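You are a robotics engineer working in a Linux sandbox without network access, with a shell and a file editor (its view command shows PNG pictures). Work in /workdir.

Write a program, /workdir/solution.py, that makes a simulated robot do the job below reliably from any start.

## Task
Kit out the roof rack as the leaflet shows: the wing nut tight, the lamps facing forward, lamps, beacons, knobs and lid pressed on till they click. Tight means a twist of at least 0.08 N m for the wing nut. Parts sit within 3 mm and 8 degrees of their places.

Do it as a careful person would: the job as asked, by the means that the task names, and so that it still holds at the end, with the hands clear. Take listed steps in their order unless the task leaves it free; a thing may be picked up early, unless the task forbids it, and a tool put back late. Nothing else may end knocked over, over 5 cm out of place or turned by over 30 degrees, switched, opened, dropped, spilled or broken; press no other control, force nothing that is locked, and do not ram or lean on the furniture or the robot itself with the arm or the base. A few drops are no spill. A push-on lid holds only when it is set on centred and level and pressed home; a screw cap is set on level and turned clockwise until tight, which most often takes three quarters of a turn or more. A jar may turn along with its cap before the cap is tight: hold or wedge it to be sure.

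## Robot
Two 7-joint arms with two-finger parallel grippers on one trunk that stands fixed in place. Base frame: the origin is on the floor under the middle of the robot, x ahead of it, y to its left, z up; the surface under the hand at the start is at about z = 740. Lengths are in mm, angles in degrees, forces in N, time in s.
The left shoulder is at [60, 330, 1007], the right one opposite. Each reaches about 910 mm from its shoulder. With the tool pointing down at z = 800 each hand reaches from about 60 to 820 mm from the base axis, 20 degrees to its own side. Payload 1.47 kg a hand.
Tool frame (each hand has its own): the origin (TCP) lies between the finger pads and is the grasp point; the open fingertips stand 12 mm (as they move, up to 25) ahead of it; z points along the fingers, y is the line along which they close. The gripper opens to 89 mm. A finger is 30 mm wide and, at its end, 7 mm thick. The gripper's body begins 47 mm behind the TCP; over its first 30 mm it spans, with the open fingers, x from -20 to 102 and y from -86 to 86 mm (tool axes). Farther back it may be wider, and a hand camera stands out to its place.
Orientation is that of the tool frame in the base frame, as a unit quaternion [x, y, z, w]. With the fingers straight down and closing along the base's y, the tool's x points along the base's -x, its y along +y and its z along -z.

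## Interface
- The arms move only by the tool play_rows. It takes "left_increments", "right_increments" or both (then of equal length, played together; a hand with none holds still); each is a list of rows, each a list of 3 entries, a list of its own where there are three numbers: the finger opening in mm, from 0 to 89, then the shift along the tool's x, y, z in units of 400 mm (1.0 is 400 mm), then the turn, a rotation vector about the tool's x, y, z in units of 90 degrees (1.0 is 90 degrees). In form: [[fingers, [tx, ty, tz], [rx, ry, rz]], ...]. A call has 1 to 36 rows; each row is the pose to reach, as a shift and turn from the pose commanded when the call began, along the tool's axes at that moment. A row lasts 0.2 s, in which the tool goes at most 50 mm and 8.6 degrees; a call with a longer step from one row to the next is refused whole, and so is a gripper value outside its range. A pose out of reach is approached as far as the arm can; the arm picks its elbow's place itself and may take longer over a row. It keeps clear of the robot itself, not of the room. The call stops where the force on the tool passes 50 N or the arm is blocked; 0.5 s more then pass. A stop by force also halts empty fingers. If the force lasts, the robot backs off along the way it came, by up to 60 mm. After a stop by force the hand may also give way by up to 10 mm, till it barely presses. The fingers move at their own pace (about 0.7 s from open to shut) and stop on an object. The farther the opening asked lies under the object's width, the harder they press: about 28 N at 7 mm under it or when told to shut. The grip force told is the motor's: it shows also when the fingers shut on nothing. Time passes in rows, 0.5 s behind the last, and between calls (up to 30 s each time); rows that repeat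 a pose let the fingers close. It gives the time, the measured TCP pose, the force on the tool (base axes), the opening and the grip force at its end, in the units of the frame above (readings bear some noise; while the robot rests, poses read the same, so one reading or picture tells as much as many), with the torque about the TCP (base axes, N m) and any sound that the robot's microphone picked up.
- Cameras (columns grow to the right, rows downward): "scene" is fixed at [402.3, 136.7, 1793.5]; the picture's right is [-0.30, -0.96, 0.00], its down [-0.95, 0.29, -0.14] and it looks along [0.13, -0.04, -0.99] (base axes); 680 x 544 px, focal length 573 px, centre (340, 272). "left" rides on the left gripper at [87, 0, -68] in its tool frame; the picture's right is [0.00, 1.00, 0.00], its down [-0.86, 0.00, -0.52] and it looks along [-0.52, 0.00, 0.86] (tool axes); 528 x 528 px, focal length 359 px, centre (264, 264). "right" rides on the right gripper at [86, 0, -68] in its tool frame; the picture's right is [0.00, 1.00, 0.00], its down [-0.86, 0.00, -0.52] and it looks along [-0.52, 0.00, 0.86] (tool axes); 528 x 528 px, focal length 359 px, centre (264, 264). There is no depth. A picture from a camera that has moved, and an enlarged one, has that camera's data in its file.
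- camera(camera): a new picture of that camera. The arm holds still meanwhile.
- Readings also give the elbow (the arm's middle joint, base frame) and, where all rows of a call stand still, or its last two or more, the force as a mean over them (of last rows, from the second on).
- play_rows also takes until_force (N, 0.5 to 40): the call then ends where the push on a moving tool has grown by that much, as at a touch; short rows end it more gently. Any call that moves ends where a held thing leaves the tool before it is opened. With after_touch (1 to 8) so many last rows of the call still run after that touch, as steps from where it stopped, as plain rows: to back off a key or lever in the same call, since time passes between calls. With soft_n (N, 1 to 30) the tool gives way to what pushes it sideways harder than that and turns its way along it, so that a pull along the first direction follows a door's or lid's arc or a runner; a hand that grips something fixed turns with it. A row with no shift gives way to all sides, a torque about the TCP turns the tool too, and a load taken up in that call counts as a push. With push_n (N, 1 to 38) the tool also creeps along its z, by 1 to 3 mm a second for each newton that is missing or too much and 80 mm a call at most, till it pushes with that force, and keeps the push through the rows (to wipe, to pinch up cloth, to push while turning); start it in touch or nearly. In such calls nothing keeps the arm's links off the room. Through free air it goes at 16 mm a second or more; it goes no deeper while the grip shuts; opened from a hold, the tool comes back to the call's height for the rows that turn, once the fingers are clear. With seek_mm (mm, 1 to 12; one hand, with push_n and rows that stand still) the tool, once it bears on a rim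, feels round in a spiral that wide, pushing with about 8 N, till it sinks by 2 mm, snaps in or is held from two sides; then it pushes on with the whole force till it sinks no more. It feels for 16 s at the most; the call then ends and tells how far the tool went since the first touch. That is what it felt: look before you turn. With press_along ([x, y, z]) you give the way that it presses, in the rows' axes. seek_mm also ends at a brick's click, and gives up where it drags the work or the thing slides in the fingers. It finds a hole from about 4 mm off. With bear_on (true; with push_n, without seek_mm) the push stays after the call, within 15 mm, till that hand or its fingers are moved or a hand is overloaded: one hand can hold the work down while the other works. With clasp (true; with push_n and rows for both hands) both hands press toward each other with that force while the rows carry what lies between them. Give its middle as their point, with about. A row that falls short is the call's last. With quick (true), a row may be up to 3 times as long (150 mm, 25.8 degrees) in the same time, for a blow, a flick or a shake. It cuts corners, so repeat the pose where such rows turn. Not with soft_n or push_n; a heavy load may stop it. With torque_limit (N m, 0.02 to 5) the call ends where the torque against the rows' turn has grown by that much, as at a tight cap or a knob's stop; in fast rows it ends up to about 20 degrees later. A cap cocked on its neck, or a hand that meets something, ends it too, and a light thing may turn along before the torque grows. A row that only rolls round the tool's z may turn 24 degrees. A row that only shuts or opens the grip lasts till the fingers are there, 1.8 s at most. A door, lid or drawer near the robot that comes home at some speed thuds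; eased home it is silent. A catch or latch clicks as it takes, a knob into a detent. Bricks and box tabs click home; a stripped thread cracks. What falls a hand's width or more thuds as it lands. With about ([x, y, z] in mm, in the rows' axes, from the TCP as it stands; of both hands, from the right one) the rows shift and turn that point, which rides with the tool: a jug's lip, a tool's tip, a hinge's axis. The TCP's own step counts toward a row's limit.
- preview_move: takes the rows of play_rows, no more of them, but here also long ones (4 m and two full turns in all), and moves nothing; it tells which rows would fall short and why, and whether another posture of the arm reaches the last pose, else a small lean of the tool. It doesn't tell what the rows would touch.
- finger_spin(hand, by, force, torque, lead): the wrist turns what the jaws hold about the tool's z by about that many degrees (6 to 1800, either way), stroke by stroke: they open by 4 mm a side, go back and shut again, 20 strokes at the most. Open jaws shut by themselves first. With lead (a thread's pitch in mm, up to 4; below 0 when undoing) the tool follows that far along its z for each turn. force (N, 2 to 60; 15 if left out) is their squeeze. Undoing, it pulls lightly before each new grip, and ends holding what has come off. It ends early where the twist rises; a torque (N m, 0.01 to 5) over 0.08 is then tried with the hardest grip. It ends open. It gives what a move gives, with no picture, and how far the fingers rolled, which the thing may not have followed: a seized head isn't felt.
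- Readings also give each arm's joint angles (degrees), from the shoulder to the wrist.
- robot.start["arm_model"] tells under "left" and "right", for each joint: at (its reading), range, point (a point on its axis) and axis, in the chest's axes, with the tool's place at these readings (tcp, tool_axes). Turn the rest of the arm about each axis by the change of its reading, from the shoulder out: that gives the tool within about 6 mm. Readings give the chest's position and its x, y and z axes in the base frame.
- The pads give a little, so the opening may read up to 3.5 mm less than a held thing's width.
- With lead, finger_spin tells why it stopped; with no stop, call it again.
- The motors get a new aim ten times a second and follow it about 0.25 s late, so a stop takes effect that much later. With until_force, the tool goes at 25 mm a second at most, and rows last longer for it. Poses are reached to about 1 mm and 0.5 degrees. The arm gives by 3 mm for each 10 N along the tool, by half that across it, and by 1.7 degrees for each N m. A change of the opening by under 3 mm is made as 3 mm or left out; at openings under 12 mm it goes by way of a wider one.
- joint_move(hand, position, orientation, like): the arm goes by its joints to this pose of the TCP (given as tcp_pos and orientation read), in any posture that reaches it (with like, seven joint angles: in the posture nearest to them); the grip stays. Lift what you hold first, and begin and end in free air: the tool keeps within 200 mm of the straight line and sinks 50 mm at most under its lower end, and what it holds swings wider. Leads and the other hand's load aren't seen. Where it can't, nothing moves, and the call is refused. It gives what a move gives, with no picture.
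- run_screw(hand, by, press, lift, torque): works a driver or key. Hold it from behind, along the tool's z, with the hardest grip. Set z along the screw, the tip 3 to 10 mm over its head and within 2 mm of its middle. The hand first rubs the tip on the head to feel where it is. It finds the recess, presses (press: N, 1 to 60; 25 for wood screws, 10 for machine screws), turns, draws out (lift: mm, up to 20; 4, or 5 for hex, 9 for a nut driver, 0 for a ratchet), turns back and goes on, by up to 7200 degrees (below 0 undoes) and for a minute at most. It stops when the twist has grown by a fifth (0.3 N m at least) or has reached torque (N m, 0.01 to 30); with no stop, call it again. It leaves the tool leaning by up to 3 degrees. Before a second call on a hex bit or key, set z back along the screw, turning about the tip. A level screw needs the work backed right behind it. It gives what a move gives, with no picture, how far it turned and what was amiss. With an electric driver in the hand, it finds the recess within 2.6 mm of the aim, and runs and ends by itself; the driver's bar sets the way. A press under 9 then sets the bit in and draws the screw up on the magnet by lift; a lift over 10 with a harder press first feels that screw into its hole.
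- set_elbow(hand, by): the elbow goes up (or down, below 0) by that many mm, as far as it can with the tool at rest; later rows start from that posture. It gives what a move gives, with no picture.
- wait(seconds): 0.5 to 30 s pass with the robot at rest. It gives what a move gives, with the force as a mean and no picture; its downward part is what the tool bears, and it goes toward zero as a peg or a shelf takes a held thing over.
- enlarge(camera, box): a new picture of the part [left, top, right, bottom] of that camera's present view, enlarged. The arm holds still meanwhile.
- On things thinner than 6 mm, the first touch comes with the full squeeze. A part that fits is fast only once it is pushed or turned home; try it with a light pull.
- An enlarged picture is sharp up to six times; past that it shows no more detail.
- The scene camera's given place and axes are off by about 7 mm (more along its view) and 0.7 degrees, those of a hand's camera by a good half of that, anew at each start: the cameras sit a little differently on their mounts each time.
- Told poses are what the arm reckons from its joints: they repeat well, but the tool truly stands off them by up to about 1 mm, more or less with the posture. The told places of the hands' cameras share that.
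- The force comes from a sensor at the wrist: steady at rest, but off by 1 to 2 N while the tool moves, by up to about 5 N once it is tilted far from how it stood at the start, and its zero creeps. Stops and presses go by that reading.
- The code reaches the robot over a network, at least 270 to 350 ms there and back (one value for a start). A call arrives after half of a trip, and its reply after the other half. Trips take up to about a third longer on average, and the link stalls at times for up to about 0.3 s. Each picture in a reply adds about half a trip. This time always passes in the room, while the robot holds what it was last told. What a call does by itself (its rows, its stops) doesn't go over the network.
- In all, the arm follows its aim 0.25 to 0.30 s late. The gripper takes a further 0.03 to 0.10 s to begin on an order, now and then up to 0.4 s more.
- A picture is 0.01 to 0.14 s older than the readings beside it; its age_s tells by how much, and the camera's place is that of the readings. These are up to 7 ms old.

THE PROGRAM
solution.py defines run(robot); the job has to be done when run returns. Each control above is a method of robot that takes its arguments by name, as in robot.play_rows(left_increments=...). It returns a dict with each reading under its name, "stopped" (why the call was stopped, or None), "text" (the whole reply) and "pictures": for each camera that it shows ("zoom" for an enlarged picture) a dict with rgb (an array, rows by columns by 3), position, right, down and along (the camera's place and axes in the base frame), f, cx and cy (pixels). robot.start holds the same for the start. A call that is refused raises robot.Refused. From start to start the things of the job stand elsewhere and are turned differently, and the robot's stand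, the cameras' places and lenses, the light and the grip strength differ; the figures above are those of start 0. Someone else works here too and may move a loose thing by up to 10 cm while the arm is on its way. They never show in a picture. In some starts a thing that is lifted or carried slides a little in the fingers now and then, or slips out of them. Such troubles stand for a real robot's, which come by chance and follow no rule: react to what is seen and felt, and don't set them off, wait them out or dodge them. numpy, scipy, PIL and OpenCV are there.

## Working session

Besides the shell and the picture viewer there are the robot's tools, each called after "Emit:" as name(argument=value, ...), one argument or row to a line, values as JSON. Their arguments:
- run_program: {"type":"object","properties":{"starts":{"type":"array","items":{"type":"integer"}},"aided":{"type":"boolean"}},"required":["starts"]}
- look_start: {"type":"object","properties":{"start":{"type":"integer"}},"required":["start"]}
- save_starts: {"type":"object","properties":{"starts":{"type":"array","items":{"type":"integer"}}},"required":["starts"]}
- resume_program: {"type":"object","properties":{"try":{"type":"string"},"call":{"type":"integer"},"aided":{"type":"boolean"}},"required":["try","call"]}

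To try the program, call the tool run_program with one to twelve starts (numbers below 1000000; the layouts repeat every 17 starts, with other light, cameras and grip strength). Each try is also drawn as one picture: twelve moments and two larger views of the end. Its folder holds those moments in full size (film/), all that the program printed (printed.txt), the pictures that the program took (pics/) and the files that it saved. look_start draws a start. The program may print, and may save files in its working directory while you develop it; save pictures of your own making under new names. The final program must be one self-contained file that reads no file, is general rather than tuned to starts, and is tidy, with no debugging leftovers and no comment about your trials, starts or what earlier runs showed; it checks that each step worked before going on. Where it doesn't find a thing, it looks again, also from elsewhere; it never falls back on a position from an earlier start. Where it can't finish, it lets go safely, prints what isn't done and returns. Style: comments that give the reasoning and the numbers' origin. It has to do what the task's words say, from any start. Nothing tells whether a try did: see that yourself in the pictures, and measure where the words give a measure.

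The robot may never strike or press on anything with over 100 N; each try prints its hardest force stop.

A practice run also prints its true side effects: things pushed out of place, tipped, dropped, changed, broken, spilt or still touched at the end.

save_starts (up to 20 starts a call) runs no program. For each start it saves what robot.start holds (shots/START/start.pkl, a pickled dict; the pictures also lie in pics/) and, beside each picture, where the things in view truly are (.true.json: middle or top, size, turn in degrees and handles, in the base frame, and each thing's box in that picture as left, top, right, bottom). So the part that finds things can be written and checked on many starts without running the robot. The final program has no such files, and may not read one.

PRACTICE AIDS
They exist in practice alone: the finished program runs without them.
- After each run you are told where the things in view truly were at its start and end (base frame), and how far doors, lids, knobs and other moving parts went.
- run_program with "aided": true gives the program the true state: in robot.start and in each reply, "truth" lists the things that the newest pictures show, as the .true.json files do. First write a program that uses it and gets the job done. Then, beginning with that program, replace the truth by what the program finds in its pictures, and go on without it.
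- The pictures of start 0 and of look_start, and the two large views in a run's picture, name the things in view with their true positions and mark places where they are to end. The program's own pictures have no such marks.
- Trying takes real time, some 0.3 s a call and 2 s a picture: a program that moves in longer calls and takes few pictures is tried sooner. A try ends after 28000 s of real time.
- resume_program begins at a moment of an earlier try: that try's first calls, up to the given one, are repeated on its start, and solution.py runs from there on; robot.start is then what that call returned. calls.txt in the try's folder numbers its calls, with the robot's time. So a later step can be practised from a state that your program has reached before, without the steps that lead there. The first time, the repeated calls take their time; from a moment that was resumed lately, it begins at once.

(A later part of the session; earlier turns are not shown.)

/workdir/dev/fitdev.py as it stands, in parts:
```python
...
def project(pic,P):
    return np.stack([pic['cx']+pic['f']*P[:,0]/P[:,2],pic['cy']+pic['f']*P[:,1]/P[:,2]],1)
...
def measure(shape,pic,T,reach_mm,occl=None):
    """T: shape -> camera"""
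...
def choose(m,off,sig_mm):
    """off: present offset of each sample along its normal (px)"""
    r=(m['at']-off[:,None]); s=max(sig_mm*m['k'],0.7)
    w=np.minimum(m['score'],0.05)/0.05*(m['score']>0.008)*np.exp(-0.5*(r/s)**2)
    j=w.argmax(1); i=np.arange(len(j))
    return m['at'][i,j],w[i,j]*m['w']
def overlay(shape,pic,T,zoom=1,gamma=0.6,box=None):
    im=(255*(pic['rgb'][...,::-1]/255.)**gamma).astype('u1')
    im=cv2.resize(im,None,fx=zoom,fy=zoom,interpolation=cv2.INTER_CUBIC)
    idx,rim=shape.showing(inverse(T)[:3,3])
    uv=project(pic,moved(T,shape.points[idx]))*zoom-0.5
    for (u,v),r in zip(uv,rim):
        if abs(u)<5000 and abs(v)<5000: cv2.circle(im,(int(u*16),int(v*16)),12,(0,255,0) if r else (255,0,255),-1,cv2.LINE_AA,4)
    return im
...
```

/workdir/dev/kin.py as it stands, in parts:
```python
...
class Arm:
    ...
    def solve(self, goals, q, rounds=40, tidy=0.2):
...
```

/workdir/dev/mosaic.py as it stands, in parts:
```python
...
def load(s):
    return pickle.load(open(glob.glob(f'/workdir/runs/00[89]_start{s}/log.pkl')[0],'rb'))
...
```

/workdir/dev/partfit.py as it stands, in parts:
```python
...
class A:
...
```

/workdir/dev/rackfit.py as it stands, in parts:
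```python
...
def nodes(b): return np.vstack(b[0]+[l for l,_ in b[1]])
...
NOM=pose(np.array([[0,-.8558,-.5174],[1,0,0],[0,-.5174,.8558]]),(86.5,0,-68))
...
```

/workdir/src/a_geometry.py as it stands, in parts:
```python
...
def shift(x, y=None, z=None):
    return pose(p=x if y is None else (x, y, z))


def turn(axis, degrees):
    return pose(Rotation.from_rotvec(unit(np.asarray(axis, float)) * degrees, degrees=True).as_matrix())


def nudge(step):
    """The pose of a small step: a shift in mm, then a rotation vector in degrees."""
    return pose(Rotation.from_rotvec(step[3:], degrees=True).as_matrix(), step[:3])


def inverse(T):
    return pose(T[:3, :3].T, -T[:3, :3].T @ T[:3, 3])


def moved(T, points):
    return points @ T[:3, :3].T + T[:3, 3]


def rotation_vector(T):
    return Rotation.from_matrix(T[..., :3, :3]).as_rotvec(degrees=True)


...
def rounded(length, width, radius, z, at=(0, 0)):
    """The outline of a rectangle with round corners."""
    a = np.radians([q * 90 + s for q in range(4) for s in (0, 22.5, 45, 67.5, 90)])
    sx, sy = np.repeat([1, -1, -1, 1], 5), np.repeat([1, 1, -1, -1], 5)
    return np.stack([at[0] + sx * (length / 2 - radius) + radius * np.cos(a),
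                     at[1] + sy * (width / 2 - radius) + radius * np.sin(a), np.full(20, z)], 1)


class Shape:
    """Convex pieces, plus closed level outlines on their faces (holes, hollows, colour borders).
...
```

View /workdir/view/a.png

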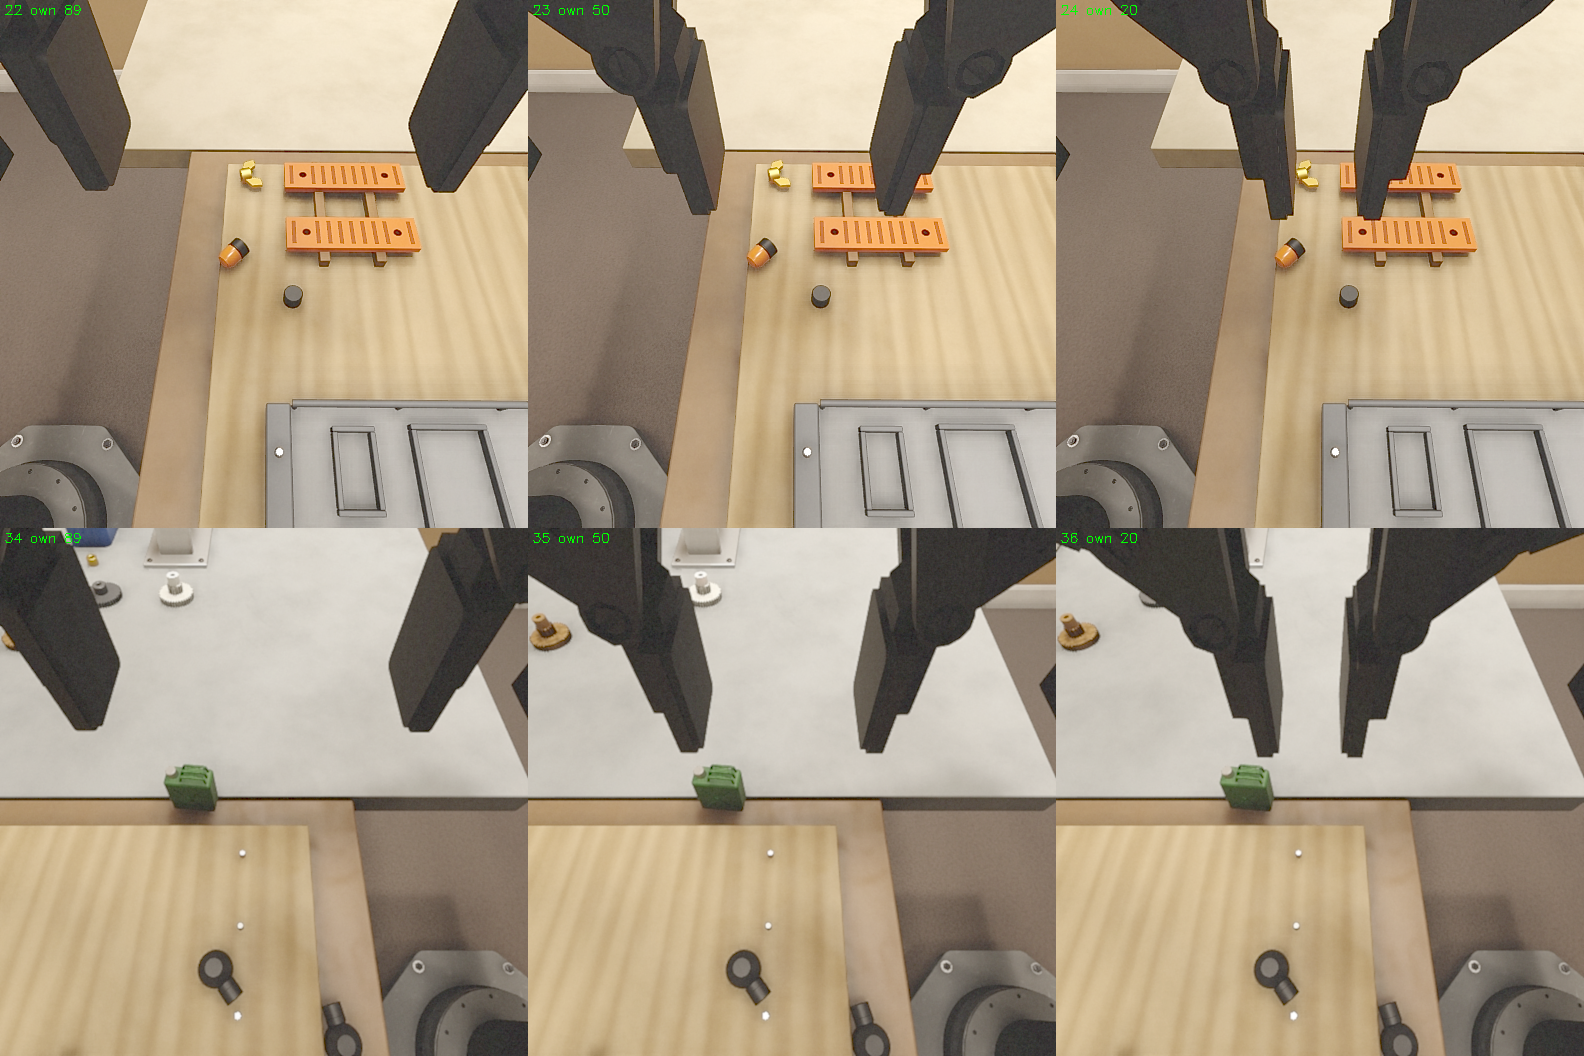

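```bash
cd /workdir && export OMP_NUM_THREADS=1 OPENBLAS_NUM_THREADS=1 && cat > dev/fingerfit.py <<'EOF'
from partfit import *
from mosaic import load
from scipy.optimize import least_squares
def tipz(g): return -29.9+np.sqrt(55**2-(g/2-9)**2)
def finger(p):
    p=A(p); return [box((-p.px,p.px),(p.y0,p.y1),(-p.pl,-p.pz)),box((-p.x,p.x),(p.y1,p.y2),(-p.l,-p.z)),box((-p.rx,p.rx),(p.y2,p.y3),(-40,-p.rz))],[]
P=dict(px=15,y0=0,y1=2,pl=36,pz=1,x=16,y2=6,l=38,z=0,rx=8,y3=12,rz=8)
def place(g,s): return shift(0,s*g/2,tipz(g))@turn(Z,0 if s>0 else 180)
groups=[]
for run in('007_start0','007_start17'):
    L=pickle.load(open(f'/workdir/runs/{run}/log.pkl','rb'))
    for h in('left','right'): groups.append([(l['pic'],l['read'][h+'_finger_gap']) for l in L if l['h']==h and l['tag'].startswith('own')])
for s in range(102,119):
    L=load(s)
    for h in('left','right'):
        ls=[l for l in L if l['h']==h]; groups.append([(l['pic'],l['read'][h+'_finger_gap']) for l in (ls[0],ls[3],ls[4],ls[5])])
M=[NOM.copy() for g in groups]
def step(p,reach,sig,free,coarse=False):
    b=finger(p); S=Shape(*b,spacing=1); n0=nodes(b); D=[]
    for k in free:
        d=(nodes(finger({**p,k:p[k]+0.05}))-n0)/0.05; D.append(d[S.ends[:,0]]*(1-S.share[:,None])+d[S.ends[:,1]]*S.share[:,None])
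    n=len(free); rec=[]
    for gi,G in enumerate(groups):
        for pic,g in G:
            for s in(1,-1):
                F=place(g,s); T=inverse(M[gi])@F
                m=measure(S,pic,T,reach,lambda Q:moved(inverse(T),Q)[:,2]<-30)
                if m is None: continue
                Q=S.points[m['idx']]; f=lambda T,Q:((project(pic,moved(T,Q))-m['uv'])*m['nrm']).sum(1)
                J=np.zeros((len(Q),n+6*len(groups)))
                for i in range(n): J[:,i]=f(T,Q+.05*D[i][m['idx']])/.05
                for i in range(6): J[:,n+6*gi+i]=f(inverse(M[gi]@nudge(np.eye(6)[i]*.02))@F,Q)/.02
                rec.append((gi,J,m))
    x=np.zeros(n+6*len(groups))
    if coarse:
        grid=np.array(list(itertools.product(np.arange(-6,6.1,1.5),np.arange(-6,6.1,1.5),np.arange(-6,6.1,3))))
        for gi in range(len(groups)):
            sc=sum(np.array([choose(m,J[:,n+6*gi:][:,:3]@t,.8)[1].sum() for t in grid]) for g,J,m in rec if g==gi)
            x[n+6*gi:][:3]=grid[sc.argmax()]
    x0=np.concatenate([np.zeros(n)]+[np.r_[(inverse(NOM)@m)[:3,3],rotation_vector(inverse(NOM)@m)] for m in M])
    pr=np.r_[np.ones(n)*3,np.tile([.5,.5,.5,20,20,20],len(groups))]
    for s in np.geomspace(1 if coarse else reach/1.5,sig,5):
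        Am=np.diag(pr); B=-pr*x0; st=np.zeros((len(groups),2))
        for g,J,m in rec:
            a,w=choose(m,J@x,s); st[g]+=w.sum(),m['w'].sum(); w=w/m['k']; Am+=J.T@(J*w[:,None]); B+=J.T@(w*a)
        x=np.linalg.solve(Am,B)
    for gi in range(len(groups)): M[gi]=M[gi]@nudge(x[n+6*gi:][:6])
    p={**p,**{k:round(float(p[k]+x[i]),2) for i,k in enumerate(free)}}
    print(reach,(st[:,0]/st[:,1]).mean().round(2),(st[:,0]/st[:,1]).min().round(2),p)
    return p,S
p,S=step(P,7,.5,[],True)
free=[k for k in P if k not in('z','l','pl')]
for r,s in((1.5,.4),(1,.3),(.8,.2),(.6,.15),(.5,.15),(.5,.15)): p,S=step(p,r,s,free)
E=np.array([np.r_[(inverse(NOM)@m)[:3,3],rotation_vector(inverse(NOM)@m)] for m in M]); print(E[:4],E.mean(0),E.std(0))
ims=[]
for pic,g in groups[0][:3]:
    im=dict(pic,rgb=overlay(S,pic,inverse(M[0])@place(g,1),3,.45)[...,::-1]); ims.append(im['rgb'][850:,800:,::-1])
cv2.imwrite('/workdir/view/a.png',np.hstack([ims[0],ims[1][:,:450],ims[2][:,:350]]))
EOF
cd dev && time python3 fingerfit.py
```

```text
7 0.54 0.41 {'px': 15, 'y0': 0, 'y1': 2, 'pl': 36, 'pz': 1, 'x': 16, 'y2': 6, 'l': 38, 'z': 0, 'rx': 8, 'y3': 12, 'rz': 8}
1.5 0.74 0.57 {'px': 14.64, 'y0': 0.1, 'y1': 1.92, 'pl': 36, 'pz': 1.1, 'x': 16.15, 'y2': 6.9, 'l': 38, 'z': 0, 'rx': 7.65, 'y3': 13.96, 'rz': 6.91}
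1 0.73 0.53 {'px': 14.58, 'y0': 0.1, 'y1': 2.07, 'pl': 36, 'pz': 0.89, 'x': 15.97, 'y2': 6.97, 'l': 38, 'z': 0, 'rx': 7.71, 'y3': 14.01, 'rz': 7.28}
0.8 0.69 0.46 {'px': 14.58, 'y0': 0.1, 'y1': 2.12, 'pl': 36, 'pz': 0.74, 'x': 15.9, 'y2': 6.98, 'l': 38, 'z': 0, 'rx': 7.77, 'y3': 13.99, 'rz': 7.43}
0.6 0.67 0.42 {'px': 14.58, 'y0': 0.1, 'y1': 2.13, 'pl': 36, 'pz': 0.73, 'x': 15.88, 'y2': 6.98, 'l': 38, 'z': 0, 'rx': 7.78, 'y3': 13.98, 'rz': 7.56}
0.5 0.68 0.42 {'px': 14.58, 'y0': 0.09, 'y1': 2.13, 'pl': 36, 'pz': 0.73, 'x': 15.87, 'y2': 6.98, 'l': 38, 'z': 0, 'rx': 7.78, 'y3': 13.98, 'rz': 7.69}
0.5 0.68 0.42 {'px': 14.58, 'y0': 0.09, 'y1': 2.13, 'pl': 36, 'pz': 0.74, 'x': 15.87, 'y2': 6.98, 'l': 38, 'z': 0, 'rx': 7.78, 'y3': 13.98, 'rz': 7.76}
[[ 1.87  0.19  3.89  0.18 -0.09 -0.24]
 [-2.87  2.75 -0.11  0.21 -0.2  -0.17]
 [ 0.43 -0.57  0.21  0.09 -0.   -0.28]
 [-0.94 -2.   -3.15  0.23  0.02 -0.02]] [-0.36 -0.67 -0.01  0.09 -0.04  0.01] [1.82 2.   3.77 0.12 0.17 0.23]
real	0m9.340s
user	0m8.343s
sys	0m0.790s
```

View /workdir/view/a.png

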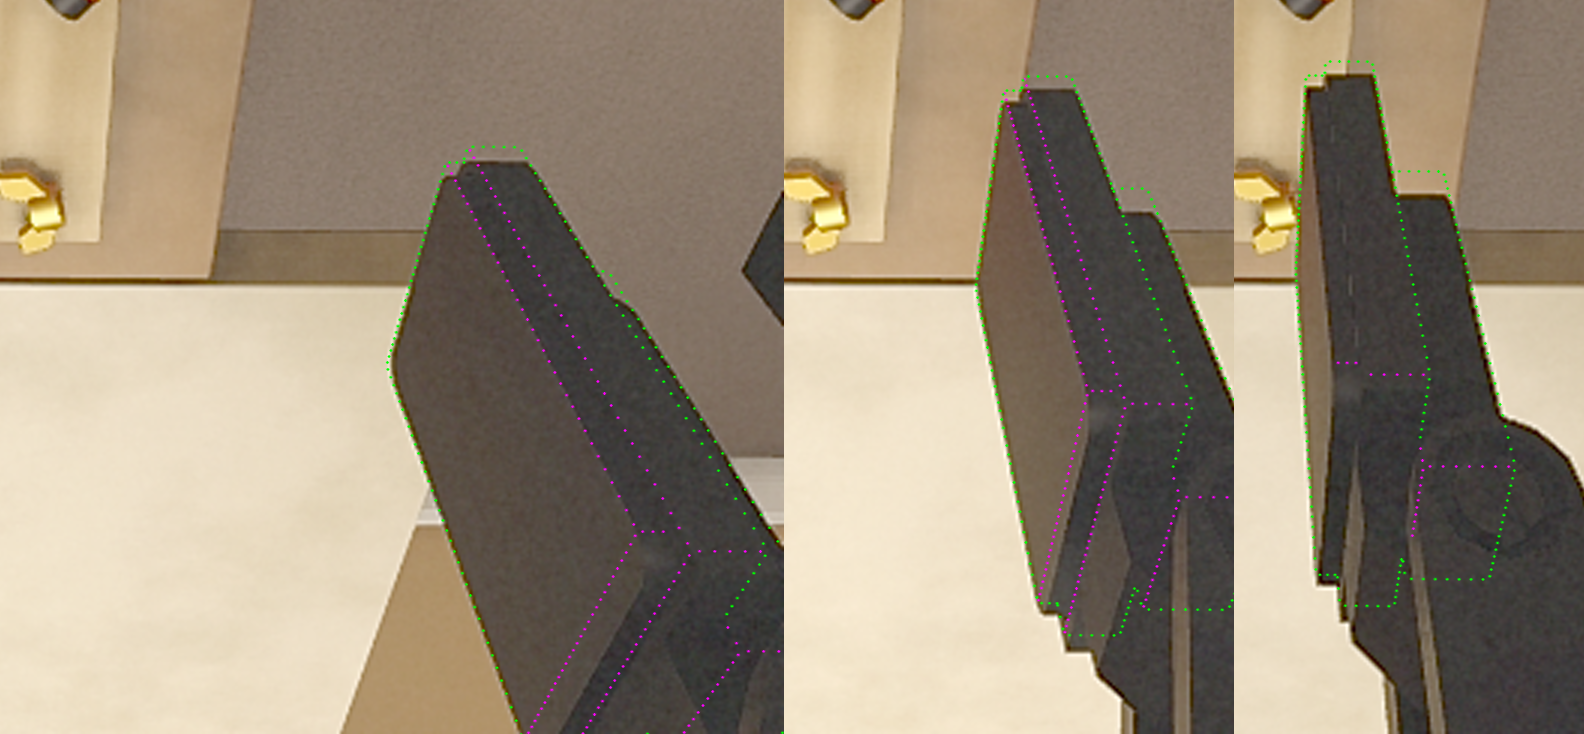

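```bash
cd /workdir/dev && export OMP_NUM_THREADS=1 OPENBLAS_NUM_THREADS=1 && python3 - <<'EOF'
s=open('fingerfit.py').read()
s=s.replace("""    p=A(p); return [box((-p.px,p.px),(p.y0,p.y1),(-p.pl,-p.pz)),box((-p.x,p.x),(p.y1,p.y2),(-p.l,-p.z)),box((-p.rx,p.rx),(p.y2,p.y3),(-40,-p.rz))],[]
P=dict(px=15,y0=0,y1=2,pl=36,pz=1,x=16,y2=6,l=38,z=0,rx=8,y3=12,rz=8)""","""    p=A(p)
    def slab(w,z0,z1,r,ys): return np.vstack([rounded(2*w,z1-z0,r,y,(0,(z0+z1)/2))[:,[0,2,1]] for y in ys])
    return [slab(p.px,-p.pl,-p.pz,p.pr,(p.y0,p.y1)),slab(p.x,-p.l,-p.z,p.r,(p.y1,p.y2)),slab(p.rx,-45,-p.rz,p.rr,(p.y2,p.y3))],[]
P=dict(px=15,y0=0,y1=2,pl=37,pz=1,pr=3,x=16,y2=7,l=42,z=0,r=4,rx=8,y3=14,rz=9,rr=3)""")
s=s.replace("for r,s in((1.5,.4),","for r,s in((1.5,.4),(1.5,.4),(1,.3),")
open('fingerfit.py','w').write(s)
EOF
python3 fingerfit.py
```

```text
7 0.73 0.47 {'px': 15, 'y0': 0, 'y1': 2, 'pl': 37, 'pz': 1, 'pr': 3, 'x': 16, 'y2': 7, 'l': 42, 'z': 0, 'r': 4, 'rx': 8, 'y3': 14, 'rz': 9, 'rr': 3}
1.5 0.83 0.59 {'px': 14.6, 'y0': 0.09, 'y1': 1.89, 'pl': 37, 'pz': 1.07, 'pr': 2.61, 'x': 16.23, 'y2': 6.91, 'l': 42, 'z': 0, 'r': 4.16, 'rx': 7.74, 'y3': 14.0, 'rz': 8.86, 'rr': 3.92}
1.5 0.83 0.6 {'px': 14.6, 'y0': 0.09, 'y1': 1.94, 'pl': 37, 'pz': 1.07, 'pr': 2.59, 'x': 16.19, 'y2': 6.93, 'l': 42, 'z': 0, 'r': 4.06, 'rx': 7.75, 'y3': 14.0, 'rz': 8.62, 'rr': 4.33}
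1 0.81 0.55 {'px': 14.59, 'y0': 0.09, 'y1': 2.04, 'pl': 37, 'pz': 1.23, 'pr': 2.65, 'x': 16.01, 'y2': 6.95, 'l': 42, 'z': 0, 'r': 4.0, 'rx': 7.77, 'y3': 13.99, 'rz': 8.7, 'rr': 4.53}
1 0.81 0.55 {'px': 14.59, 'y0': 0.09, 'y1': 2.05, 'pl': 37, 'pz': 1.23, 'pr': 2.65, 'x': 16.0, 'y2': 6.96, 'l': 42, 'z': 0, 'r': 3.99, 'rx': 7.78, 'y3': 13.99, 'rz': 8.64, 'rr': 4.62}
0.8 0.77 0.48 {'px': 14.59, 'y0': 0.09, 'y1': 2.1, 'pl': 37, 'pz': 1.32, 'pr': 2.68, 'x': 15.92, 'y2': 6.97, 'l': 42, 'z': 0, 'r': 3.99, 'rx': 7.79, 'y3': 13.98, 'rz': 8.73, 'rr': 4.65}
0.6 0.76 0.44 {'px': 14.59, 'y0': 0.09, 'y1': 2.11, 'pl': 37, 'pz': 1.34, 'pr': 2.66, 'x': 15.9, 'y2': 6.97, 'l': 42, 'z': 0, 'r': 3.98, 'rx': 7.79, 'y3': 13.98, 'rz': 8.76, 'rr': 4.64}
0.5 0.76 0.44 {'px': 14.59, 'y0': 0.09, 'y1': 2.11, 'pl': 37, 'pz': 1.34, 'pr': 2.66, 'x': 15.9, 'y2': 6.97, 'l': 42, 'z': 0, 'r': 3.98, 'rx': 7.79, 'y3': 13.98, 'rz': 8.77, 'rr': 4.63}
0.5 0.76 0.44 {'px': 14.59, 'y0': 0.09, 'y1': 2.11, 'pl': 37, 'pz': 1.34, 'pr': 2.66, 'x': 15.9, 'y2': 6.97, 'l': 42, 'z': 0, 'r': 3.98, 'rx': 7.79, 'y3': 13.98, 'rz': 8.77, 'rr': 4.63}
[[ 1.86  0.44  3.43  0.15 -0.1  -0.26]
 [-2.86  3.07 -0.65  0.18 -0.21 -0.19]
 [ 0.42 -0.36 -0.27 -0.01  0.   -0.29]
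 [-0.94 -1.78 -3.65  0.12  0.02 -0.02]] [-0.37 -0.47 -0.42  0.04 -0.04  0.01] [1.81 2.   3.88 0.11 0.17 0.23]
```

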